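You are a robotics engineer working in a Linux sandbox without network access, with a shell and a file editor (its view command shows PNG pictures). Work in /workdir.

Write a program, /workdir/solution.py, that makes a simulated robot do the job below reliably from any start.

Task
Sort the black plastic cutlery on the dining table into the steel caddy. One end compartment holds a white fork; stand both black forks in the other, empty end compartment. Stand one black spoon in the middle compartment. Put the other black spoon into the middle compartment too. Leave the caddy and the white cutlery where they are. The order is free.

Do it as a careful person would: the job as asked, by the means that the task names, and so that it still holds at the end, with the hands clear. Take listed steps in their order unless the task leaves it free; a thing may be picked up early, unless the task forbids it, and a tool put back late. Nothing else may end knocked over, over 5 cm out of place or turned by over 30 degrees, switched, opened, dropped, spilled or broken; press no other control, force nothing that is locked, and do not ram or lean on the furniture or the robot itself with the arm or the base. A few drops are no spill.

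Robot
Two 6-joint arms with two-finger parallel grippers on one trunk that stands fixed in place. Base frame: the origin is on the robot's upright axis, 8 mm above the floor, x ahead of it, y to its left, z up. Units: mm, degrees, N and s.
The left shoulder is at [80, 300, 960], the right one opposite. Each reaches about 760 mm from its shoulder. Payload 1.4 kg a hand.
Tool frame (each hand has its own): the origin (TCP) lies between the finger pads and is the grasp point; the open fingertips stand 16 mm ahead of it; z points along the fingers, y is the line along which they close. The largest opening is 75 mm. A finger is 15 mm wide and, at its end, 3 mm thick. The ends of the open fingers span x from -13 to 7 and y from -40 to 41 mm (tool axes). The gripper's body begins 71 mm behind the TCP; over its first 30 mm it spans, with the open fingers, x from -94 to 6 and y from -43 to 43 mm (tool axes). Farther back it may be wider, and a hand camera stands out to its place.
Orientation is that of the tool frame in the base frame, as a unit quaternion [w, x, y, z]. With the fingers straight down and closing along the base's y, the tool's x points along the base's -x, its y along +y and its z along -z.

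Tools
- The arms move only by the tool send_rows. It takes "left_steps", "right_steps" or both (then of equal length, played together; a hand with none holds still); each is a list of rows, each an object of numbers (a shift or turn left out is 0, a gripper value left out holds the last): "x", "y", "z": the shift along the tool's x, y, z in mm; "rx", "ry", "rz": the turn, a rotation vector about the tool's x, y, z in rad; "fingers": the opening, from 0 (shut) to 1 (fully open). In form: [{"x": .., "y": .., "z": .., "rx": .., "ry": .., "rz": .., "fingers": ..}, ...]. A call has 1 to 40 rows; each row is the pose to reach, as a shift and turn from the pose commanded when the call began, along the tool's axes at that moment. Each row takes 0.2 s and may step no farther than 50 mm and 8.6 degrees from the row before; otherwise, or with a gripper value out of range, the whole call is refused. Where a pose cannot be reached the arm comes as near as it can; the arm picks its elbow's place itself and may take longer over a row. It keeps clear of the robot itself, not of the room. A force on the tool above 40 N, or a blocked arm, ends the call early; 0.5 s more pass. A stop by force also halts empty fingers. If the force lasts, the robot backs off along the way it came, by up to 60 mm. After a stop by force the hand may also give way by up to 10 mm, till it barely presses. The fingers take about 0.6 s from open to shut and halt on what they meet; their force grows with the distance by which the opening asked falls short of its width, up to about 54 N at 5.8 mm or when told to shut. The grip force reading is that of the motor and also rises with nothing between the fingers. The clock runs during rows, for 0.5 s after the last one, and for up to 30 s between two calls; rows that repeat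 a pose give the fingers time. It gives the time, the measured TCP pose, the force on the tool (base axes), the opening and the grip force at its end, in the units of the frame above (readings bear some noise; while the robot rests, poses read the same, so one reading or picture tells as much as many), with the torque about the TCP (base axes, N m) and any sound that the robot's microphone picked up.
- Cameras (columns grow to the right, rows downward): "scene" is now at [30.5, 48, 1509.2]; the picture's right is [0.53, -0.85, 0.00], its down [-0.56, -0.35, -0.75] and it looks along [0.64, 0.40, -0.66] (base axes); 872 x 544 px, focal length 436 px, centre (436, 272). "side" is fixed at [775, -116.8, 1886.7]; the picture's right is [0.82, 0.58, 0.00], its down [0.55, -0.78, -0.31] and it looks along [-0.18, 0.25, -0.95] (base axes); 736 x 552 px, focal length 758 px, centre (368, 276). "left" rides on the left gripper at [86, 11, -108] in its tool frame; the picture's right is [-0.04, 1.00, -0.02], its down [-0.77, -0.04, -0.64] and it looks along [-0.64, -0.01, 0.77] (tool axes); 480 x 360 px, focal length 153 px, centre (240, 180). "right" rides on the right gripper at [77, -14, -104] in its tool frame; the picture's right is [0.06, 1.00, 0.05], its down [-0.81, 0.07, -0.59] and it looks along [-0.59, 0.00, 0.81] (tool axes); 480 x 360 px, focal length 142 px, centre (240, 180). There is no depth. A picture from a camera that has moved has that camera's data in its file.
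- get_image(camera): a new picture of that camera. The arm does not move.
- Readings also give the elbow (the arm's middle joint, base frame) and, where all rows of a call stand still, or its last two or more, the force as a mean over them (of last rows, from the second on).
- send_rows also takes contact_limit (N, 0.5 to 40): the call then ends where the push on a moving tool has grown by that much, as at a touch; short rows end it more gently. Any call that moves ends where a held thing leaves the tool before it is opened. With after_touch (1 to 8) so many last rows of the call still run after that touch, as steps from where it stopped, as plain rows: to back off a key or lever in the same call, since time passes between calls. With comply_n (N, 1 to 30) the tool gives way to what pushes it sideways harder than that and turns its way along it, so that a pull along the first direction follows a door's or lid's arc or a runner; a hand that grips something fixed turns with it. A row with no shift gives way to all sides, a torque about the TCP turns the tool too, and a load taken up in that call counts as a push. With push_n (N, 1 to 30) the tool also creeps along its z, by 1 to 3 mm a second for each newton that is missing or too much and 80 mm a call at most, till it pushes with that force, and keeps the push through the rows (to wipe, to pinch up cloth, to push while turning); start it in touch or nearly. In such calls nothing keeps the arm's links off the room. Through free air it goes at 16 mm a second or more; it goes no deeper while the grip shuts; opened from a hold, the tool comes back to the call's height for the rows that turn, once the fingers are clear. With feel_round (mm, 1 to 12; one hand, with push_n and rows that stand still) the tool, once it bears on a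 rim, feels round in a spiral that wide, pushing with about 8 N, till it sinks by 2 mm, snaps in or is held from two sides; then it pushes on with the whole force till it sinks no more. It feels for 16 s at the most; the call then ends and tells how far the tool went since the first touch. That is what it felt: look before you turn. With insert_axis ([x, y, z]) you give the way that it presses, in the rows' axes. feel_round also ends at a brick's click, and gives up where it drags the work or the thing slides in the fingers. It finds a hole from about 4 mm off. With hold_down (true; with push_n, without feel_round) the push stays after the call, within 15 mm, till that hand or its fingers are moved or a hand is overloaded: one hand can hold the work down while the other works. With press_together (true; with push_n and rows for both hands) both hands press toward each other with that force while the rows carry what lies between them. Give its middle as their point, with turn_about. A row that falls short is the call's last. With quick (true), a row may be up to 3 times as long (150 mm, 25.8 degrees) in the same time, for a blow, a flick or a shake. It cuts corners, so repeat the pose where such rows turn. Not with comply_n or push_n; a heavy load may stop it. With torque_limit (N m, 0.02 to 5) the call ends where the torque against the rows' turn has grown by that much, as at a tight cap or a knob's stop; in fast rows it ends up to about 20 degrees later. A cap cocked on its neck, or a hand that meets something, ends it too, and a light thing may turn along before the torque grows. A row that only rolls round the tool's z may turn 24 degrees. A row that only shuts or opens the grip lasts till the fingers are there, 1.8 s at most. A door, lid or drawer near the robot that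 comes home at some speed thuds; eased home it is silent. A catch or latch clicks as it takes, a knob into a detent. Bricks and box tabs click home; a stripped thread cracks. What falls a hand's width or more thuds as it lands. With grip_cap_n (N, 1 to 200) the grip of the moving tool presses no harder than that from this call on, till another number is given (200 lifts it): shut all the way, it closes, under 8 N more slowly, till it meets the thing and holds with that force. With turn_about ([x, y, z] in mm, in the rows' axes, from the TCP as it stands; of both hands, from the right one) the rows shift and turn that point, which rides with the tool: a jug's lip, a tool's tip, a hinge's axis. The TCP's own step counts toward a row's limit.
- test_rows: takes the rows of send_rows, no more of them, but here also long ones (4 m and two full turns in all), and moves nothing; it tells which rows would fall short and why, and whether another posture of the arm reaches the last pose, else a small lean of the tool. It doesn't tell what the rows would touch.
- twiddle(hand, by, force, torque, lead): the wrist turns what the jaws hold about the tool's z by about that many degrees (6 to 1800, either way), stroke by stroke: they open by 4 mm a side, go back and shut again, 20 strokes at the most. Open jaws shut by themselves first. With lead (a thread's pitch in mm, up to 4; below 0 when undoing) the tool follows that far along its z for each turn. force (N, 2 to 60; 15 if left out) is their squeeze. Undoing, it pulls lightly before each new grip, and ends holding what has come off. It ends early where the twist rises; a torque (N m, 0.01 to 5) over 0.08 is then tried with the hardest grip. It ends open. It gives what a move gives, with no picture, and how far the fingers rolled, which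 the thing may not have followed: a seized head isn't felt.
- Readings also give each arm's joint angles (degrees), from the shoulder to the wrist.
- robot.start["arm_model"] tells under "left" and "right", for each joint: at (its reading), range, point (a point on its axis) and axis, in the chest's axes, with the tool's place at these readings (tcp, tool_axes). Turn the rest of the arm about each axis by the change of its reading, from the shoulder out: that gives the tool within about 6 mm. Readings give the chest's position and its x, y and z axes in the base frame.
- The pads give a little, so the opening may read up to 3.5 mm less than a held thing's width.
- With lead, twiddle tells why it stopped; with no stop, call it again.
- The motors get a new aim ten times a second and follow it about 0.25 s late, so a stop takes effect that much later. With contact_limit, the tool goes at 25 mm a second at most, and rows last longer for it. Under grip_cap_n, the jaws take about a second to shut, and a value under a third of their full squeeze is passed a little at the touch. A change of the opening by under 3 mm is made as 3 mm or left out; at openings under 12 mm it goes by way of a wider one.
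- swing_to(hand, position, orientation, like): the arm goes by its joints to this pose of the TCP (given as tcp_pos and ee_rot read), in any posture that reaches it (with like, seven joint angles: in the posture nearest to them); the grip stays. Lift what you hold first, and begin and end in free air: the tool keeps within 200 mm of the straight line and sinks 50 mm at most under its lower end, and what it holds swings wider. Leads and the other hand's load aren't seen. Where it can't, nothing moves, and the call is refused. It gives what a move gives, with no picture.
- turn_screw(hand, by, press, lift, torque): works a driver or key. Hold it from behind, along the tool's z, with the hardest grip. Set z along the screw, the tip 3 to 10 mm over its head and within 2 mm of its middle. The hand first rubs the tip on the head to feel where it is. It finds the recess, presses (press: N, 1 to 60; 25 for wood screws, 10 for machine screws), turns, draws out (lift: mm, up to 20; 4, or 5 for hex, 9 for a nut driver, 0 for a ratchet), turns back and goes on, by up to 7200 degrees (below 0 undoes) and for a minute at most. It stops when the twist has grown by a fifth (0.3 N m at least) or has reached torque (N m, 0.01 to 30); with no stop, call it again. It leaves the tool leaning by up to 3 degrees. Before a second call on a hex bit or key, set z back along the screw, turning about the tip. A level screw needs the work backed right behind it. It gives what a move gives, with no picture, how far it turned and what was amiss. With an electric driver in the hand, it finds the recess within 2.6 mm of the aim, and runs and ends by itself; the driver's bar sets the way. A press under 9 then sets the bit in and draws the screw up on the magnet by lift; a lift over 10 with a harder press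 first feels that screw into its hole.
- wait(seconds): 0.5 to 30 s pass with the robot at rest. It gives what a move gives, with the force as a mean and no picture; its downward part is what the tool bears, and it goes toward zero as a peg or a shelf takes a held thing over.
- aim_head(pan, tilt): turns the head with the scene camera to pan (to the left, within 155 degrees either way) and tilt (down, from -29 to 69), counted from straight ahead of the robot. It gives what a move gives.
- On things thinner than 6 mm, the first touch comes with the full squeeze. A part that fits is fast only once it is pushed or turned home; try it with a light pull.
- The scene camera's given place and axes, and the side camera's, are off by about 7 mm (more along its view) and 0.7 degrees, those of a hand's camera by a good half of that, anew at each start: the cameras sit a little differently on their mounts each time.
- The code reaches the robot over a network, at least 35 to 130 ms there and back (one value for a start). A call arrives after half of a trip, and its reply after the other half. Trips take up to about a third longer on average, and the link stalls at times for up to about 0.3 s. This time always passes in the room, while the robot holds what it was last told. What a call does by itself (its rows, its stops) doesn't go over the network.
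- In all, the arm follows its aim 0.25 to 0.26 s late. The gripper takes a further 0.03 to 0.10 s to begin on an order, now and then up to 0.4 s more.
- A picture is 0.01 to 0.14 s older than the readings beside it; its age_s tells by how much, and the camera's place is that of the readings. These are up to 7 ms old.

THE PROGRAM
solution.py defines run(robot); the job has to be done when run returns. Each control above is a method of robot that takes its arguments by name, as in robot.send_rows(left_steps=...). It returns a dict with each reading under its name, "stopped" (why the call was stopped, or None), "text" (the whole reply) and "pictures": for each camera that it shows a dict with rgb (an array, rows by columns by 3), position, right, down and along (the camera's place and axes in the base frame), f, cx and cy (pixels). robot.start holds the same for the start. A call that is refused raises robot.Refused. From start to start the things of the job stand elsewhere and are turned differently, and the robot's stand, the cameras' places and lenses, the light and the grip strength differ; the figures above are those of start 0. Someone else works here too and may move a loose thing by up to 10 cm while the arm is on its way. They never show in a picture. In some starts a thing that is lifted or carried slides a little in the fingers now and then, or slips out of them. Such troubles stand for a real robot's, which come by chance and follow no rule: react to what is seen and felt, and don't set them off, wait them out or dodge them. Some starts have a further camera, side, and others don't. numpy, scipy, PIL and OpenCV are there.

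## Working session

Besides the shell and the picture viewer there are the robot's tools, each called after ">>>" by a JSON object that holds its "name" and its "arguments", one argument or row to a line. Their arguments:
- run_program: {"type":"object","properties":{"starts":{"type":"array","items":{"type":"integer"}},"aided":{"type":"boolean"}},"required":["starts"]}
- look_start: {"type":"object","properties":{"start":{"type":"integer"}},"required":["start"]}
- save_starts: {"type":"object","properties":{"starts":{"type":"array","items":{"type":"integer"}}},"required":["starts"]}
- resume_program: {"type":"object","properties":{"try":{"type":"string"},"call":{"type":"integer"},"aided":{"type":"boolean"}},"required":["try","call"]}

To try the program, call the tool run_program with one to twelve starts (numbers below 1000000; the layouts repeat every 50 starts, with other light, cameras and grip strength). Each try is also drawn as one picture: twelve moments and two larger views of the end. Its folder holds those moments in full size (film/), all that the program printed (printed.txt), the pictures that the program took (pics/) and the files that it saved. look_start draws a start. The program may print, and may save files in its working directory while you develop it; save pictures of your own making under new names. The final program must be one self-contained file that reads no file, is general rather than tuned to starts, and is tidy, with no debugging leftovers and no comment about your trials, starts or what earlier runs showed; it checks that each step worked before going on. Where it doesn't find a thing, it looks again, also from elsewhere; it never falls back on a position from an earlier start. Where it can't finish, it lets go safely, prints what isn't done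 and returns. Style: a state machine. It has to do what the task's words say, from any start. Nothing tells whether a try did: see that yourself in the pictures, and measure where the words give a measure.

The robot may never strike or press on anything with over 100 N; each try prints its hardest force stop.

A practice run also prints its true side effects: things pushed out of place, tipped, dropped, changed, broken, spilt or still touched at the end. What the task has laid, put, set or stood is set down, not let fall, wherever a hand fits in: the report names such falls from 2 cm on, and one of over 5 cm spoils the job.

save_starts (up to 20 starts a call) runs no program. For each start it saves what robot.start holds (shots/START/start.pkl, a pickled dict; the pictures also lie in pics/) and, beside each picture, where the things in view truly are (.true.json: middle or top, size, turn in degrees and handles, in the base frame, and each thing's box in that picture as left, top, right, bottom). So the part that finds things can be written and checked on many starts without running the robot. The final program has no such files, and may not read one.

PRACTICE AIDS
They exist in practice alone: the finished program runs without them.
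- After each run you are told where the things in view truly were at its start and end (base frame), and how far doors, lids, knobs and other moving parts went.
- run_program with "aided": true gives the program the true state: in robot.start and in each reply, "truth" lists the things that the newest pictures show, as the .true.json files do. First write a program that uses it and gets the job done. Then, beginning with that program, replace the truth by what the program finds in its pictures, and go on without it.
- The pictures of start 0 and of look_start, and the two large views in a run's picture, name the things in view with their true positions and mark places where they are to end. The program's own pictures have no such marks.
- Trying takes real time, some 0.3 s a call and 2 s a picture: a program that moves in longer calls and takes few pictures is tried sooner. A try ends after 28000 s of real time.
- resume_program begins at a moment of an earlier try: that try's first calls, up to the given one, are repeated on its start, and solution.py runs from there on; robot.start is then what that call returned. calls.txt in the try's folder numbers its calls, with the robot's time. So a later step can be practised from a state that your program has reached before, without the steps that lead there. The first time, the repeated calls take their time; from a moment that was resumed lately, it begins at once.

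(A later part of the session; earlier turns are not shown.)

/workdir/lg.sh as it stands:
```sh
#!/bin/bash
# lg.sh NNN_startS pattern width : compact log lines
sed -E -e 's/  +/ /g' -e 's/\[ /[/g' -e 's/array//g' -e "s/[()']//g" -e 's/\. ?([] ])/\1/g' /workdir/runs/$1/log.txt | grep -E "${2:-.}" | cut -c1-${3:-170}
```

>>> {"name": "resume_program", "arguments": {
  "try": "026_start22",
  "call": 29,
  "aided": true
}}

```text
start 22: the program ran to its end; ended at 371 s after 189 calls; force stops 0; side effects: none; picture: runs/027_start22/film.png
truly, at the start (base frame, mm): plastic fork middle [269.0, -168.0, 698.0], turned -110.0 degrees; left caddy compartment top [484.0, -5.0, 701.0], turned 0.0 degrees; plastic fork middle [354.0, -30.0, 698.0], turned 144.0 degrees; plastic spoon middle [426.0, 240.0, 698.0], turned 76.0 degrees; middle caddy compartment top [536.0, -5.0, 701.0], turned 0.0 degrees; plastic spoon middle [302.0, 114.0, 698.0], turned -62.0 degrees; cutlery caddy middle [536.0, -5.0, 748.0], turned 0.0 degrees; plastic fork middle [589.0, 14.0, 771.0], turned 93.0 degrees; plastic fork middle [505.0, -256.0, 698.0], turned 88.0 degrees; plastic fork middle [522.0, -234.0, 696.0], turned 91.0 degrees; plastic fork middle [537.0, -230.0, 702.0], turned 62.0 degrees; plastic spoon middle [542.0, -263.0, 702.0], turned 63.0 degrees; plastic fork middle [549.0, -229.0, 698.0], turned 84.0 degrees; plastic spoon middle [578.0, -234.0, 702.0], turned 109.0 degrees; plastic spoon middle [592.0, -193.0, 698.0], turned 98.0 degrees; plastic fork middle [575.0, -288.0, 698.0], turned 95.0 degrees
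truly, at the end (base frame, mm): plastic fork middle [462.0, -29.0, 773.0], turned -172.0 degrees; left caddy compartment top [483.0, -9.0, 701.0], turned 2.0 degrees; plastic fork middle [461.0, 7.0, 773.0], turned 179.0 degrees; plastic spoon middle [528.0, 10.0, 764.0], turned 176.0 degrees; plastic spoon middle [518.0, -26.0, 769.0], turned -134.0 degrees
```

```bash
cd /workdir && bash lg.sh 027_start22 '== (gr|rel|lay)|!!|cost|IN \[.+\]|held' 170 | head -70; bash lg.sh 026_start10 . 170 | sed -n '/== approach/,$p' | grep -E 'left |right |==' | head -30
```

```text
 cost 4.7 right spoon [301 -267.4 58] pad [44.3 0 8.5] z [-34.2 0 -94] x -1 spot None q [25.9 46 107 44.1 10.5 -30.5] cpu 1.8
 cost 4.1 right spoon [310.9 -287.3 58] pad [46.9 0 8.5] z [-34.2 0 -94] x -1 spot None q [23.1 52.9 105.4 38.2 10.7 -32.9] cpu 1.6
== grasp t=99.4
!! grasp: something is in the way of the fingers
 cost 4.4 left spoon [303.9 112.9 -62.4] pad [47.2 0 8.5] z [-25.9 0 -96.6] x -1 spot None q [-44.9 62.9 80.2 51.2 -4.5 16.9] cpu 1.6
 cost 4.4 left spoon [306.8 111.1 -62.6] pad [47.1 0 8.5] z [-25.9 0 -96.6] x -1 spot None q [-43.8 64 78.2 55.7 -3.6 17.8] cpu 1.6
== grasp t=142.2
 45 left held: ok n53 0.87 sur 1 [-2.7 -0 0.5 -1.2 1.3 1.5] ERR [8.2 -4.3 5.9] -1.2 1.8
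 47 left held: ok n54 0.87 sur 0 [-2.8 -0 0.8 -0.8 0.9 1.6] ERR [8.5 -7.7 1.5] -0.4 -1.4
 cost 5.3 seat [-2.7 -5.2] head 0 q [-46 33.6 99.2 -20.8 -44.1 -11.3] [-47 52.5 105.4 -45.5 -45.1 -11.8]
 50 left held: ok n55 0.90 sur 0 [-3.4 -0.1 1.4 -0.5 0.7 1.7] ERR [6.4 -11.1 2.3] 14.3 -1.7
 49 scene held: out of sight
 cost 5.5 seat [-2.7 -5.2] head 0 q [-46.1 33.7 99.1 -20.2 -44.5 -11.7] [-47.1 52.3 105.3 -44.8 -45.4 -12.2]
== release t=169.9
 IN [s, [-26., -9., 75], 98, 2]
 cost 5.4 right spoon [310.3 -289.5 57.6] pad [46.3 0 8.5] z [-34.2 0 -94] x -1 spot None q [23.1 52.1 106.8 37.6 10.9 -33.2] cpu 1.7
== grasp t=203.2
 85 right held: ok n57 0.77 sur 1 [0.8 -0.4 0.3 -0.4 3.3 -1.2] ERR [0.2 -6.2 12.7] -0.8 -175.2
 87 right held: ok n54 0.84 sur 1 [0.8 -0.5 0.9 -0.8 5.7 -1.5] ERR [-1.5 -3.8 9] -1.7 -63.7
 cost 3.9 seat [-2.7 5.2] head -2 q [46.8 29.9 104.5 -25.7 46.3 13.3] [48 49.7 110.6 -51.1 47.4 13.9]
 90 right held: ok n54 0.83 sur 1 [0.5 -0.5 2.2 -0.8 8.1 -1.6] ERR [1.3 -4.7 4] -80.0 9.6
 89 scene held: out of sight
 cost 3.9 seat [-2.7 5.2] head -1 q [47.3 30.2 106.9 -31.6 47.1 11.1] [48.4 51.1 111.6 -56.8 48.2 11.6]
== release t=230.0
 IN [s, [-14., 23., 67], 61, -10, s, [-23., -13., 72], 98, 3]
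 cost 3.6 right fork [358.9 -37 143.3] pad [43.6 0 8.5] z [-34.2 0 -94] x -1 spot None q [63.4 53.4 100.5 28.9 19.1 -79.8] cpu 1.4
== grasp t=262.9
 125 right held: ok n55 0.74 sur 0 [0.1 -0 0.6 -0.2 -1.5 -1] ERR [6.6 -5.4 4.1] -1.1 0.8
 127 right held: ok n56 0.87 sur 0 [0.6 -0 0.7 -0.4 0.6 -1.1] ERR [2.5 -2.8 6.1] -0.9 -1.6
 cost 2.6 seat [-2.9 5.2] head -1 q [51.2 22.3 109.2 -13.7 48.8 20.9] [52.6 41.9 117.9 -41.2 50.1 21.9]
 130 right held: ok n54 0.87 sur 0 [0.1 0 0.8 -0.1 0.5 -1.2] ERR [5.1 -1.7 3.7] -14.6 -0.9
 129 scene held: out of sight
 cost 2.8 seat [-2.9 5.2] head -1 q [51.1 22.2 109.5 -13.9 48.4 20.9] [52.5 41.8 118.2 -41.5 49.6 21.9]
== release t=292.1
 IN [f, [-80., 19., 77], 94, 1, s, [-13., 23., 68], 61, -10, s, [-23., -13., 73], 98, 3]
 cost 3.9 right fork [274.2 -174.8 -110.3] pad [43.6 0 8.5] z [-34.2 0 -94] x -1 spot None q [-2.8 35.6 162.7 -24.1 -19.3 108] cpu 1.3
== grasp t=324.0
 166 right held: ok n54 0.91 sur 0 [-0.6 -0.1 0.1 -1.1 0.6 -0.3] ERR [5.7 -2.7 4.8] -0.6 1.5
 168 right held: ok n53 0.86 sur 0 [-0.2 -0.1 0.5 -1.4 0.6 -0.4] ERR [2.2 -1.7 5.1] 0.7 -2.8
 cost 3.4 seat [-2.9 -5.2] head 0 q [45.9 15 120.7 -20.7 43.2 21.8] [47.4 37.9 129.2 -51.7 44.4 22.7]
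 171 right held: ok n54 0.78 sur 0 [-0.6 -0 0.9 -1.2 -0.3 -0.3] ERR [5.4 -0.7 3.3] 8.8 -1.3
 170 scene held: out of sight
 cost 3.5 seat [-2.9 -5.2] head 0 q [45.8 14.7 120.2 -19.1 42.5 22.3] [47.2 37.4 129.1 -50.1 43.8 23.2]
== release t=357.8
 IN [f, [-79., -18., 78], 96, 0, f, [-81., 18., 78], 94, 1, s, [-14., 22., 69], 61, -10, s, [-23., -14., 74], 98, 3]
== approach t=32.7
 11 left fingers: ok n50 0.97 sur 0 [3.2 -0.2 6.3 0.4 -0.1 -0.3]
 11 left fork2: FAIL n74 0.40 sur 20 [291.5 208.2 67.6] z 729.9 s 1.017 ERR [3.5 -10.8 7] -0.4 0.0
 11 left spoon2: FAIL n78 0.61 sur 33 [291.5 208.2 67.6] z 729.9 s 1.017 ERR [3.5 -10.8 7] -0.4 0.0
== recover t=39.5
== retire t=39.5
== survey t=49.7
== choose t=49.7
 cost 7.0 left spoon [291.7 208.3 67.6] pad [51.9 0 8.5] z [-34.2 0 -94] x -1 spot None q [10.1 34.4 126.3 27.7 18 -57.3] cpu 1.8
== approach t=49.7
 18 left fingers: ok n50 0.97 sur 0 [3.3 -0.1 6.3 0.4 -0.1 -0.3]
 18 left fork2: FAIL n74 0.37 sur 19 [291.7 208.3 67.6] z 730.3 s 1.017 ERR [3.7 -10.7 7.4] -0.4 0.0
 18 left spoon2: FAIL n78 0.55 sur 33 [291.7 208.3 67.6] z 730.3 s 1.017 ERR [3.7 -10.7 7.4] -0.4 0.0
== recover t=64.1
== retire t=64.1
== survey t=73.9
== choose t=73.9
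 cost 10.8 left spoon [291.8 208.4 67.6] pad [51.8 0 12.8] z [-7 -24.1 -96.8] x -1 spot None q [6.1 18.8 147.7 0.5 11.2 -63.3] cpu 1.6
== approach t=73.9
 25 left fingers: ok n50 0.97 sur 0 [3.4 -0 6.3 0.4 -0.2 -0.3]
 25 left fork2: FAIL n74 0.38 sur 13 [291.8 208.4 67.6] z 730.5 s 1.016 ERR [3.8 -10.6 7.6] -0.4 0.0
 25 left spoon2: ok n78 0.63 sur 25 [285.3 216.5 68.1] z 728.2 s 1.042 ERR [-2.7 -2.5 5.4] 0.1 0.0
 27 left fingers: ok n50 0.89 sur 0 [3.5 0.2 6.2 0.5 -0.2 -0.3]
 27 left fork2: ok n69 0.55 sur 6 [283.3 218.7 67.9] z 728.9 s 1.044 ERR [-4.7 -0.3 6.2] -0.1 0.0
 27 left spoon2: ok n74 0.79 sur 9 [286.5 221.3 67.9] z 715.3 s 1.064 ERR [-1.5 2.3 -7.3] -0.1 0.0
 29 left fingers: ok n50 0.87 sur 0 [3.4 0.1 6.2 0.5 -0.2 -0.3]
 29 left spoon2: ok n71 0.76 sur 2 [284.8 221.6 67.7] z 714.2 s 1.068 ERR [-3.2 2.6 -8.4] -0.3 0.0
== grasp t=91.5
== lift t=99.8
 40 left held: ok n53 0.95 sur 3 [3.9 0.1 1.7 3.8 0.2 -0.8] ERR [-5.8 0.1 -1.2] -1.3 1.5
```

```bash
cd /workdir && ls && wc -l parts/*.py && cat tmp/t_cam.py
```

```text
__pycache__
build.sh
dev.py
lg.sh
lib_dev.py
mock.py
mont.py
old
parts
pics
preset.py
runs
shots
sm.sh
solution.py
src
start0
sub.py
tmp
  171 parts/10_geometry.py
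  138 parts/20_shapes.py
  184 parts/30_vision.py
  109 parts/40_belief.py
  111 parts/50_arm.py
  224 parts/60_world.py
  224 parts/70_planner.py
  303 parts/80_sorter.py
  100 parts/99_dev.py
 1564 total
"""true hand-camera poses of all logged views, from the true places of things"""
import sys,os; os.environ['OMP_NUM_THREADS']=os.environ['OPENBLAS_NUM_THREADS']='1'; sys.path[:0]=['.','tmp']
from replay import *
from multiprocessing import Pool
def one(name):
    cache=f'tmp/cam/{name}.pkl'
    if os.path.exists(cache): return
    out=[]; s=int(name.split('start')[1]); z,sc,c,T0=facts(s); held=False; states={}
    sc=np.mean([t['size'][0]/(161 if 'fork' in t['name'] else 153.4) for t in T0 if 'plastic' in t['name']][:4]+[t['size'][0]/180 for t in T0 if 'cutlery caddy' in t['name']]*2)
    z=np.mean([t['centre'][2]-5.9*sc for t in T0 if 'plastic' in t['name'] and t['tilt']==0][:4]+[t['foot_top_z'][0] for t in T0 if 'plastic fork' in t['name'] and t['tilt']==0][:2]+[z])
    for l in open(f'runs/{name}/log.txt'):
        if l.startswith('=='): st=l.split()[1]
        m=re.match(r'\s+(\d+) (left|right) (\w+)',l)
        if m: states[int(m[1])]=st
    for n,v,d in views(name):
        if n not in states or states[n] in('lift',) or not d['truth'] or ('021_start10' in name and n>20) or n>300: continue
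        w=world_at(name,v,d); arm=w.arms[v.name]; b=Belief(); base=v.pose.copy(); mount=None
        if states[n] in('calibrate','approach'):
            w.belief.reset((v.name,'mount'),0,[6,6,12,.01,.01,.01]); v.pose=w.camera(v)
            if (w.see_fingers(v) or 0)>.75: mount=w.belief[v.name,'mount'][:3]
        hid0=v.mask(arm.parts()[:-1],5)
        if states[n] in('carry','aim'): hid0+=v.mask([place(arm.tool(),np.array([(-30,0,8,22),(0,0,8,22),(125,0,15,12),(125,0,55,12.)]))])
        b.reset('cam',0,[12,12,12,2,2,2]); b.reset('t',[z,sc],[.4,.002]); v.pose=base; got=[]
        things=[t for t in d['truth'] if 'cutlery caddy' in t['name']]+sorted([t for t in d['truth'] if 'plastic' in t['name'] and t['tilt']<1 and t['centre'][2]<z+9],key=lambda t:norm(base[:3,3]-t['centre']))
        ct=things[0] if things and 'caddy' in things[0]['name'] else dict(centre=c[:2],yaw=c[2])
        Cf=shift(*ct['centre'][:2],z)@spin('z',ct['yaw'])@enlarge(sc)
        for k,t in enumerate(things):
            shape=None if 'caddy' in t['name'] else FORK if 'fork' in t['name'] else SPOON
            b.reset(k,[*t['centre'][:2],t['yaw']],[.4,.4,.35])
            F=lambda:shift(*b[k][:2],b['t'][0])@spin('z',b[k][2])@enlarge(b['t'][1])
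            o=shape.outline if shape else Caddy.outline(between(F(),v.pose)[:3,3])
            P=apply(F(),o.points); hid=hid0+v.mask([place(Cf,Caddy.part())] if shape else [])
            o=o[(v.sample(v.project(P)[None],hid,1.0)[0]==0)&(v.depth(P)>25)]
            if len(o.points)<30: continue
            if shape and not any(norm(w.belief[x][:2]-t['centre'][:2])<25 for x in w.belief.blocks if isinstance(x,str) and 'Piece' in x and w.belief.covariance[w.belief.blocks[x][0],w.belief.blocks[x][0]]<900): continue
            if shape and np.nanmedian(v.sample(v.project(apply(F(),shape.spine[:,:3]))[None],cv2.erode(v.gray,np.ones((9,9)))))>.6*np.percentile(v.gray,70): continue
            r=b.fit(v,lambda:v.project(apply(F(),o.points),base@from_six(b['cam'])),v.normals(o,F()),.68); v.pose=base@from_six(b['cam'])
            if r: got.append(r)
        if got: out.append(dict(run=name,n=n,state=states[n],hand=v.name,y=to_six(between(v.given,v.pose)),C=b.covariance[:6,:6],q=arm.angles,mount=mount,got=got,camera=arm.camera))
    pickle.dump(out,open(cache,'wb'))
if __name__=='__main__':
    os.makedirs('tmp/cam',exist_ok=True)
    names=[os.path.basename(p) for g in sys.argv[1:] for p in sorted(glob.glob(f'runs/{g}_*'))]
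    Pool(2).map(one,names,1)
```

```bash
cd /workdir && cat parts/10_geometry.py parts/20_shapes.py parts/30_vision.py
```

```text
"""Sort the black forks and spoons into the steel caddy, handles down.

The head camera finds the caddy and the cutlery. Their outlines are then fitted in every
picture, which refines one estimate of the table, the things and the errors of the arms and
cameras. Each piece is pinched by the sides of its head, turned upright and lowered to the floor
of its compartment. A piece that cannot be taken that way is first laid down in a better place.
The states are the methods of Sorter. Units are mm, degrees and N; poses are 4 x 4 matrices.
"""
import itertools
from dataclasses import dataclass

import cv2
import numpy as np
from scipy import ndimage
from scipy.spatial.transform import Rotation


# ---------------------------------------------------------------- geometry

def shift(x=0.0, y=0.0, z=0.0):
    offset = np.stack(np.broadcast_arrays(x, y, z), -1)
    pose = np.tile(np.eye(4), offset.shape[:-1] + (1, 1))
    pose[..., :3, 3] = offset
    return pose


def spin(axis, degrees):
    angle = np.radians(degrees)
    i, j = {"x": (1, 2), "y": (2, 0), "z": (0, 1)}[axis]
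    pose = np.tile(np.eye(4), np.shape(angle) + (1, 1))
    pose[..., i, i] = pose[..., j, j] = np.cos(angle)
    pose[..., j, i] = np.sin(angle)
    pose[..., i, j] = -np.sin(angle)
    return pose


def enlarge(scale):
    return np.diag([scale, scale, scale, 1.0])


def from_six(six):
    """Pose from a shift and a rotation vector in degrees."""
    pose = shift(*six[:3])
    pose[:3, :3] = cv2.Rodrigues(np.radians(np.asarray(six[3:], float)))[0]
    return pose


def to_six(pose):
    return np.r_[pose[:3, 3], Rotation.from_matrix(pose[:3, :3]).as_rotvec(degrees=True)]


def between(start, goal):
    """The goal pose in the frame of the start pose."""
    return np.linalg.inv(start) @ goal


def steps_apart(start, goal, length, angle):
    """How many steps of this length and angle lie between two poses."""
    step = to_six(between(start, goal))
    return max(norm(step[:3]) / length, norm(step[3:]) / angle)


def apply(pose, points):
    return np.asarray(points) @ np.swapaxes(pose[..., :3, :3], -1, -2) + pose[..., None, :3, 3]


def place(pose, balls):
    """Like apply, for rows of x, y, z and radius."""
    points = apply(pose, balls[..., :3])
    return np.concatenate([points, np.broadcast_to(balls[..., 3:], points.shape[:-1] + (1,))], -1)


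def norm(v):
    return np.linalg.norm(v, axis=-1)


def unit(v):
    return v / np.maximum(norm(v), 1e-9)[..., None]


def wrap(degrees):
    return (degrees + 180.0) % 360.0 - 180.0


def bearing(v):
    return np.degrees(np.arctan2(v[1], v[0]))


def combinations(*values):
    """One array per argument, which together list all combinations."""
    return np.array(list(itertools.product(*values)), float).T


def resample(corners, step):
    """Evenly spaced rows along a polyline; the first three columns set the distance."""
    corners = np.asarray(corners, float)
    run = np.r_[0, np.cumsum(norm(np.diff(corners[:, :3], axis=0)))]
    at = np.linspace(0, run[-1], int(np.ceil(run[-1] / step)) + 1)
    return np.stack([np.interp(at, run, column) for column in corners.T], -1)


def box_distance(points, low, high):
    outside = np.maximum(np.asarray(low) - points, points - np.asarray(high))
    return norm(np.maximum(outside, 0)) + np.minimum(outside.max(-1), 0)


def segment_distance(points, a, b):
    share = np.clip((points - a) @ (b - a) / ((b - a) @ (b - a)), 0, 1)
    return norm(points - a - share[..., None] * (b - a))


def prism_distance(sideways, above):
    """Distance to an upright prism, from the distances to its outline and to its top."""
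    return box_distance(np.stack([sideways, above], -1), -np.inf, 0.0)


class Kinematics:
    """One arm: yaw, three parallel pitch joints, a side bend and a roll."""
    OFFSET, UPPER, FORE, FORE_SKEW, WRIST = 20.0, 264.0, 252.2, -13.77, 74.0
    TOOL = np.array([44.0, 0.0, 166.3])
    JOINT_STIFFNESS = 80000.0  # N mm / rad, at the shoulder and the elbow

    def __init__(self, model, chest):
        self.sign = np.sign(model["axis"][0][2])
        self.root = np.array([*model["point"][0][:2], model["point"][1][2]]) + chest
        ends = np.array([self.joints(side) for side in np.array(model["range"]).T])
        self.low, self.high = ends.min(0), ends.max(0)
        self.low[2] = 12.0 - self.FORE_SKEW  # keep the elbow bent

    def joints(self, reading):
        q, s = reading, self.sign
        return np.array([s * q[0], q[1], q[3], q[4], s * (q[5] - 90.0), s * q[6]])

    def chain(self, joints):
        """Frames at the shoulder, the elbow, the two wrist joints and the tool."""
        q = np.moveaxis(np.asarray(joints, float), -1, 0)
        shoulder = shift(*self.root) @ spin("z", q[0]) @ shift(x=self.OFFSET)
        elbow = shoulder @ spin("y", q[1]) @ shift(z=self.UPPER)
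        wrist = elbow @ spin("y", q[2] + self.FORE_SKEW) @ shift(z=self.FORE)
        hand = wrist @ spin("y", q[3] - self.FORE_SKEW) @ shift(z=self.WRIST)
        return shoulder, elbow, wrist, hand, hand @ spin("x", q[4]) @ spin("z", q[5]) @ shift(*self.TOOL)

    def forward(self, joints):
        return self.chain(joints)[-1]

    def inverse(self, pose):
        """Joint angles for tool poses, regardless of the limits; NaN where out of reach."""
        hand = pose[..., :3, 3] - pose[..., :3, :3] @ self.TOOL - self.root
        yaw = np.arctan2(hand[..., 1], hand[..., 0])
        local = spin("z", -np.degrees(yaw)) @ pose
        bend = np.arcsin(np.clip(-local[..., 1, 2], -1, 1))
        pitch = np.arctan2(local[..., 0, 2], local[..., 2, 2]) % (2 * np.pi)
        roll = np.arctan2(local[..., 1, 0], local[..., 1, 1])
        out = norm(hand[..., :2]) - self.OFFSET - self.WRIST * np.sin(pitch)
        up = hand[..., 2] - self.WRIST * np.cos(pitch)
        cosine = (out ** 2 + up ** 2 - self.UPPER ** 2 - self.FORE ** 2) / (2 * self.UPPER * self.FORE)
        fold = np.arccos(np.where(np.abs(cosine) <= 1, cosine, np.nan))
        shoulder = np.arctan2(out, up) - np.arctan2(self.FORE * np.sin(fold), self.UPPER + self.FORE * cosine)
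        elbow = fold - np.radians(self.FORE_SKEW)
        return np.degrees(np.stack([yaw, shoulder, elbow, pitch - shoulder - elbow, bend, roll], -1))

    def slack(self, joints):
        """Degrees left to the nearest joint limit; negative where the arm cannot go."""
        return np.nan_to_num(np.minimum(joints - self.low, self.high - joints).min(-1), nan=-180.0)

    def give(self, joints):
        """How far the tool yields to an upward push, in mm per N."""
        shoulder, elbow, _, _, tool = self.chain(joints)
        return sum(norm(tool[:2, 3] - joint[:2, 3]) ** 2 for joint in (shoulder, elbow)) / self.JOINT_STIFFNESS


# ---------------------------------------------------------------- shapes, at scale 1
# A "part" is a convex body given by balls, as rows of x, y, z and radius.

@dataclass
class Outline:
    """Points on the border of a dark thing, with directions along it and out of it."""
    points: np.ndarray
    along: np.ndarray
    out: np.ndarray

    @classmethod
    def of_ring(cls, points):
        along = unit(np.roll(points, -1, 0) - np.roll(points, 1, 0))
        return cls(points, along, np.cross(along, [0, 0, 1]))

    def __getitem__(self, keep):
        return Outline(self.points[keep], self.along[keep], self.out[keep])

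    def __add__(self, other):
        return Outline(*(np.vstack(pair) for pair in zip(vars(self).values(), vars(other).values())))


class Cutlery:
    """The shape of a piece as it lies: x runs from the handle to the head, z up from the table."""
    MID_HEIGHT = 6.0

    def __init__(self, kind, head, solid_to, x, half_width, height):
        self.kind, self.head, self.solid_to = kind, head, solid_to
        self.profile = np.array([x, half_width, height], float)
        self.end, self.tip = x[-1], np.array([x[0], 0, height[0] + 1.7])
        side = self.side(np.r_[x[:2], np.arange(x[2], self.end, 4.0)])
        ring = Outline.of_ring(np.vstack([side * [1, -1, 1], side[::-1]]))
        self.outline = ring[ring.points[:, 0] < solid_to + 18]
        x, radius, z = self.side(np.linspace(-self.end + 4, self.end - 6, 14)).T
        self.spine = np.c_[x, 0 * x, z, radius]

    def face_down(self, top, slope):
        x, half_width, height = self.profile
        return Cutlery(self.kind, self.head, self.solid_to, x, half_width, top + slope * x - height)

    def side(self, x):
        """Rows of x, half width and height."""
        return np.stack([np.interp(x, self.profile[0], row) for row in self.profile], -1)

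    def silhouette(self, points, eye):
        """How much the piece covers these points at its mid height, seen from the eye; tines cover about half."""
        above = self.side(points[..., 0])[..., 2:] - self.MID_HEIGHT
        x, y, _ = np.moveaxis(points + (eye - points) * above / eye[2], -1, 0)
        inside = (np.abs(y) < self.side(x)[..., 1]) & (np.abs(x) < self.end)
        return inside * np.where(x > self.solid_to, np.interp(x, [self.solid_to, self.end + 1], [0.65, 0.3]), 1.0)


FORK = Cutlery("fork", head=48.5, solid_to=47.0,
               x=[-80.5, -78.5, -74, -68, -46, -22, -2, 12, 18, 21.5, 25.5, 29.5, 33.5, 38, 46, 62, 80.5],
               half_width=[2.5, 5, 6.1, 6.5, 6, 5, 4.1, 4.1, 4.5, 5.4, 7.7, 9.5, 10.7, 11.7, 12.1, 11.3, 9.7],
               height=[1.3, 1.3, 1.5, 2, 4.3, 7.7, 10.2, 10.2, 9, 7.8, 6.2, 4.4, 2.8, 1.8, 1.8, 5.5, 11])
SPOON = Cutlery("spoon", head=51.0, solid_to=76.7,
                x=[-76.7, -75, -71, -64, -51, -31, -11, 5, 17, 21, 25, 29, 33, 41, 49, 57, 65, 73, 76.7],
                half_width=[2.5, 4.4, 5.9, 6.4, 6.3, 5.4, 4.4, 3.7, 3.9, 4.5, 6.2, 9.8, 13, 15.9, 16.9, 15.8,
                            13.1, 7.9, 2],
                height=[1.3, 1.3, 1.5, 2, 3.5, 6.8, 9.6, 10.6, 10.3, 10.3, 10.3, 10.5, 11, 11.5, 11.5, 11.5,
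                        11.5, 11.5, 11.5])
FACE_UP = FORK, SPOON
FACE_DOWN = FORK.face_down(11.0, 0.09), SPOON.face_down(12.0, 0.005)
SHAPES = FACE_UP + FACE_DOWN


class Caddy:
    """Its frame lies on the table under its middle, with x toward the white fork's end."""
    HALF, CORNER, HEIGHT, BAND = np.array([90.0, 44.0]), 22.0, 122.0, 4.0
    FLOOR, WALL, DIVIDER, CELL, HALF_CELL = 9.5, 5.0, 101.0, 57.5, 26.5
    MIDDLE = {"spoon": 0.0, "fork": -CELL}

    @classmethod
    def sideways(cls, points):
        """Distance from the outer wall, seen from above."""
        core = cls.HALF - cls.CORNER
        return box_distance(points[..., :2], -core, core) - cls.CORNER

    @classmethod
    def room(cls, points, middle):
        """How far points lie inside the walls of the compartment around this x."""
        return np.minimum(np.where(points[..., 2] < cls.HEIGHT, -cls.sideways(points) - cls.WALL, np.inf),
                          np.where(points[..., 2] < cls.DIVIDER, cls.HALF_CELL - abs(points[..., 0] - middle), np.inf))

    @classmethod
    def ring(cls, z):
        angle = np.radians(np.arange(1, 362, 4))
        way = np.c_[np.cos(angle), np.sin(angle)]
        flat = np.sign(way) * (cls.HALF - cls.CORNER) + cls.CORNER * way
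        return resample(np.c_[flat, np.full(len(flat), z)], 8.0)[:-1]

    @classmethod
    def part(cls):
        return np.pad(np.vstack([cls.ring(0.0), cls.ring(cls.HEIGHT)]), ((0, 0), (0, 1)))

    @classmethod
    def outline(cls, eye):
        """The borders of the black rim and foot, as seen from a point in the caddy's frame."""
        top, band, foot = (Outline.of_ring(cls.ring(z)) for z in (cls.HEIGHT, cls.HEIGHT - cls.BAND, 0.0))
        facing = np.sum(foot.out * unit(eye - foot.points), -1)
        return top[facing <= 0] + band[facing > 0] + foot[facing > 0.15]


class Gripper:
    """The hand in its tool frame."""
    OPENING = 75.0
    PAD = shift(-2.0, 0.0, 8.0)
    FINGER = resample([(7, -70, 26), (7, -45, 22), (7, -10, 7), (7, 16, 3), (-5, 16, 3), (-16, 4, 5),
                       (-36, -25, 14), (-60, -40, 20), (-94, -54, 26), (-94, -70, 26), (7, -70, 26)], 11.0)
    BODY = np.vstack([resample([(6, -43, z, 3), (6, 43, z, 3), (-94, 43, z, 3), (-94, -43, z, 3), (6, -43, z, 3)], 31.0)
                      for z in (-71, -101)])
    WRIST = resample([(-44, 0, -110, 32), (-44, 0, -166, 40)], 30.0)

    @classmethod
    def tips(cls, opening):
        return np.array([(x, y, 16.0) for x in (7, -5) for y in (-opening / 2 - 3, opening / 2 + 3)])

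    @classmethod
    def parts(cls, opening):
        x, z, thickness = cls.FINGER.T
        fingers = [np.vstack([np.c_[x, side * (opening / 2 + share * thickness), z, 0 * x] for share in (0, 1)])
                   for side in (1, -1)]
        return [*fingers, cls.BODY, cls.WRIST]

    @classmethod
    def outline(cls, opening):
        """The fingers' ends as the hand's own camera sees them."""
        edges = []
        for mirror in np.array([(1, 1, 1), (1, -1, 1)]):
            for corners, step, out in (([(7, 2.9, 14), (7, 7.2, -10), (7, 19.6, -40)], 5.0, (0, 1, 0)),
                                       ([(-7.1, 0, 12), (-14.3, 0, 4), (-33, 0, -25)], 6.0, (0, -1, 0)),
                                       ([(7, 1, 16), (7, 2, 16)], 0.5, (0, 0, 1))):
                points = (resample(corners, step) + [0, opening / 2, 0]) * mirror
                edges.append(Outline(points, unit(np.gradient(points, axis=0)), 0 * points + out * mirror))
        return sum(edges[1:], edges[0])


# ---------------------------------------------------------------- pictures

class View:
    """One picture; `given` is the camera's pose as it was read, `pose` the best estimate."""

    def __init__(self, name, picture):
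        self.name, self.rgb, self.f = name, picture["rgb"].astype(np.float32), picture["f"]
        self.centre = np.array([picture["cx"], picture["cy"]]) - 0.5
        self.gray = cv2.GaussianBlur(self.rgb.mean(2), (0, 0), 0.7)
        self.light = np.log(self.gray + 0.15 * np.percentile(self.gray, 90) + 1.0).astype(np.float32)
        u, _, vt = np.linalg.svd(np.c_[picture["right"], picture["down"], picture["along"]])
        self.given = shift(*picture["position"])
        self.given[:3, :3] = u @ vt
        self.pose = self.given

    def depth(self, points):
        return (points - self.pose[:3, 3]) @ self.pose[:3, 2]

    def project(self, points, pose=None):
        pose = self.pose if pose is None else pose
        local = (points - pose[:3, 3]) @ pose[:3, :3]
        return self.centre + self.f * local[..., :2] / np.maximum(local[..., 2:], 5.0)

    def normals(self, outline, pose):
        """Directions out of an outline, in the picture."""
        pixels, along, out = (self.project(apply(pose, outline.points + step))
                              for step in (0, outline.along, outline.out))
        normals = unit(along - pixels)[:, ::-1] * [1, -1]
        return normals * np.sign(np.sum(normals * (out - pixels), -1))[:, None]

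    def on_plane(self, pixels, z):
        rays = np.c_[(pixels - self.centre) / self.f, np.ones(len(pixels))] @ self.pose[:3, :3].T
        return self.pose[:3, 3] + rays * (z - self.pose[2, 3]) / np.minimum(rays[:, 2:], -0.05)

    def sample(self, pixels, image, outside=np.nan):
        pixels = pixels.astype(np.float32)
        return cv2.remap(image, pixels[..., 0], pixels[..., 1], cv2.INTER_LINEAR,
                         borderMode=cv2.BORDER_CONSTANT, borderValue=(outside,) * 3)

    def mask(self, parts, margin=3):
        """1 where the convex parts (rows of x, y, z and radius) appear, else 0."""
        mask = np.zeros(self.gray.shape, np.float32)
        angle = np.radians(np.arange(0, 360, 45))
        for part in parts:
            part = part[self.depth(part[:, :3]) > 20]
            if len(part):
                radius = margin + self.f * part[:, 3] / self.depth(part[:, :3])
                rims = self.project(part[:, :3])[:, None] + radius[:, None, None] * np.c_[np.cos(angle), np.sin(angle)]
                cv2.fillConvexPoly(mask, cv2.convexHull(np.round(rims).astype(np.int32).reshape(-1, 2)), 1.0)
        return mask

    def contrast(self, pixels, normals):
        """How much lighter it is just outside these border points than just inside."""
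        inner, outer = (self.sample(pixels + step * normals, self.light) for step in (-1.5, 2.0))
        return np.nan_to_num(outer - inner)

    def edges(self, pixels, normals, reach):
        """Offset and strength of the nearby edge along each normal; a black one counts more than a shadow's."""
        steps = np.arange(-reach - 2, reach + 2.1, 0.5)
        lines = pixels[:, None] + steps[:, None] * normals[:, None]
        ratio, rise = (np.nan_to_num(profile[:, 3:] - profile[:, :-3])
                       for profile in (self.sample(lines, self.light), self.sample(lines, self.gray)))
        steps, rows = (steps[3:] + steps[:-3]) / 2, np.arange(len(pixels))
        chosen = np.argmax(ratio * np.exp(-0.5 * (steps / reach) ** 2), 1)
        best = np.argmax(rise * (np.abs(steps - steps[chosen, None] - 0.25) < 1), 1).clip(1, len(steps) - 2)
        before, peak, after = (rise[rows, best + k] for k in (-1, 0, 1))
        fine = np.clip(0.5 * (before - after) / np.minimum(before - 2 * peak + after, -1e-6), -0.5, 0.5)
        return steps[best] + 0.5 * fine, ratio[rows, chosen]


class TopView:
    """A picture redrawn as the table seen from above."""
    STEP, SIZE = 2.0, 600

    def __init__(self, view, middle, z, hidden):
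        self.eye, self.corner = view.pose[:3, 3], np.asarray(middle[:2]) - self.STEP * self.SIZE / 2
        x, y = np.meshgrid(*(self.corner[k] + self.STEP * np.arange(self.SIZE) for k in (0, 1)))
        self.points = np.stack([x, y, np.full_like(x, z)], -1)
        pixels = view.project(self.points)
        steep = unit(self.eye - self.points)[..., 2] > 0.4
        self.seen = (view.sample(pixels, hidden, 1.0) < 0.5) & steep & (view.depth(self.points) > 20)
        self.gray = view.sample(pixels, view.rgb, 0.0).mean(2)
        nearest = ndimage.distance_transform_edt(~self.seen, return_distances=False, return_indices=True)
        ground = cv2.medianBlur(np.round(self.gray[tuple(nearest)]).astype(np.uint8), 45).astype(np.float32)
        self.dark = self.seen * (ground - self.gray) / (ground + 5.0)
        around = ground[self.seen & (norm(self.points[..., :2] - middle[:2]) < 300)]
        self.lightness = ground / (np.percentile(around, 75) + 1.0 if around.size else np.inf)

    def lookup(self, image, points):
        cells = (points[..., :2] - self.corner) / self.STEP
        return ndimage.map_coordinates(image, [cells[..., 1], cells[..., 0]], order=1, mode="nearest")

    def distance(self, region):
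        """Signed distance to a region."""
        return self.STEP * (ndimage.distance_transform_edt(~region) - ndimage.distance_transform_edt(region))

    def free_space(self, known):
        """Distances to the table's edge, to the border of its bare part and to clutter other than known things."""
        smooth = ndimage.gaussian_gradient_magnitude(np.log(self.gray + 10.0), 1.5) < 0.03
        labels, _ = ndimage.label(ndimage.binary_opening(self.seen & (smooth | known) & (self.lightness > 0.6),
                                                         iterations=5))
        bare = labels == 1 + np.argmax(np.bincount(labels.ravel(), minlength=2)[1:])
        table = np.zeros(bare.shape, np.uint8)
        if bare.any():
            cv2.fillConvexPoly(table, cv2.convexHull(cv2.findNonZero(bare.astype(np.uint8))), 1)
        clutter = ndimage.binary_erosion(table, iterations=8) & self.seen & ~smooth & ~known & (self.dark < 0.15)
        clutter = ndimage.binary_closing(clutter, iterations=4)
        return -self.distance(table > 0), -self.distance(bare), self.distance(clutter)


def find_caddy(view, table, hidden):
    """The black-topped box in the picture as (x, y, yaw), or None."""
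    best, best_score = None, 0.3
    for level in np.percentile(view.gray, 90) * np.array([0.1, 0.14, 0.2, 0.27, 0.35, 0.45]):
        black = ((view.gray < level) & (hidden == 0)).astype(np.uint8)
        black = cv2.morphologyEx(black, cv2.MORPH_OPEN, cv2.getStructuringElement(cv2.MORPH_ELLIPSE, (7, 7)))
        black = cv2.morphologyEx(black, cv2.MORPH_CLOSE, np.ones((5, 5), np.uint8))
        for blob in cv2.findContours(black, cv2.RETR_LIST, cv2.CHAIN_APPROX_SIMPLE)[0]:
            scale = 1.0
            for _ in range(3):
                flat = view.on_plane(blob[:, 0], table + scale * (Caddy.HEIGHT - 2))[:, :2].astype(np.float32)
                middle, sides, yaw = cv2.minAreaRect(flat)
                scale = np.clip(sum(sides) / (2 * Caddy.HALF.sum()), 0.7, 1.4)
            if not (0.7 < scale < 1.4 and 1.5 * min(sides) < max(sides) < 2.8 * min(sides)):
                continue
            yaw += 90.0 * (sides[0] < sides[1])
            pose = shift(*middle, table) @ spin("z", yaw)
            rim = Outline.of_ring(Caddy.ring(Caddy.HEIGHT - 2))
            rings = scale * np.array([rim.points - 10 * rim.out, rim.points + 9 * rim.out])
            inner, outer = view.sample(view.project(apply(pose, rings)), view.gray)
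            fill = cv2.contourArea(flat) / (sides[0] * sides[1])
            score = fill * np.nan_to_num((outer - inner) / (outer + 15.0)).mean()
            if score > best_score:
                best, best_score = (*middle, yaw), score
    return best


def find_bars(top, scale):
    """Poses of thin dark bars on the light table, the clearest first."""
    dark = np.clip(top.dark, 0, 0.5) * (top.lightness > 0.4)
    grid = np.stack(np.meshgrid(*[np.arange(-40, 41) * top.STEP / scale] * 2), -1)
    yaws = np.arange(0, 180, 5.0)
    scores = []
    for yaw in yaws:
        x, y = np.abs(np.moveaxis(grid @ spin("z", yaw)[:2, :2], -1, 0))
        bar, beside = (x < 70) & (y < 5), (x < 70) & (y > 11) & (y < 18)
        scores.append(cv2.filter2D(dark, -1, (bar / bar.sum() - beside / beside.sum()).astype(np.float32)))
    scores = np.array(scores)
    peaks = np.argwhere((scores > 0.12) & (scores == ndimage.maximum_filter(scores, (5, 15, 15), mode="wrap")))
    peaks = sorted(peaks, key=lambda peak: -scores[tuple(peak)])[:30]
    return [shift(*top.points[row, column]) @ spin("z", yaws[k]) for k, row, column in peaks]


def match_bar(top, bar, scale):
    """The shape and pose near a bar that look most like what lies there, as (score, shape, pose)."""
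    window = np.stack(np.meshgrid(np.arange(-136, 137, 2.0), np.arange(-32, 33, 1.0), 0.0), -1)[:, :, 0]
    trials = []
    for facing in bar @ spin("z", np.array([0, 180])):
        eye = between(facing, shift(*top.eye))[:3, 3] / scale
        patterns = [cv2.GaussianBlur(shape.silhouette(window[10:-10, 22:-22], eye), (0, 0), 0.8, sigmaY=1.6)
                    for shape in SHAPES]
        for pose in facing @ spin("z", np.arange(-8, 9, 2)):
            crop = np.maximum(top.lookup(top.dark, apply(pose, window * scale)), 0)
            for shape, pattern in zip(SHAPES, patterns):
                likeness = cv2.matchTemplate(crop, pattern.astype(np.float32), cv2.TM_CCOEFF_NORMED)
                _, score, _, (column, row) = cv2.minMaxLoc(likeness)
                trials.append((score, shape, pose @ shift(2 * (column - 22) * scale, (row - 10) * scale)))
    return max(trials, key=lambda trial: trial[0])


def find_pieces(top, scale):
    """Where black pieces may lie, each as (x, y, yaw) with a score for shape and darkness, the clearest first."""
    matches = [match_bar(top, bar, scale) for bar in find_bars(top, scale)]
    pieces, spines = [], []
    for likeness, shape, pose in sorted(matches, key=lambda match: -match[0]):
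        spine = apply(pose, shape.spine[:, :3] * [scale, scale, 0])
        score = likeness + 0.3 * np.median(top.lookup(top.dark, spine))
        repeated = any(np.mean(segment_distance(spine, other[0], other[-1]) < 9) > 0.4 for other in spines)
        if score > 0.8 and not repeated:
            spines.append(spine)
            pieces.append(((*pose[:2, 3], bearing(pose[:, 0])), score))
    return pieces
```

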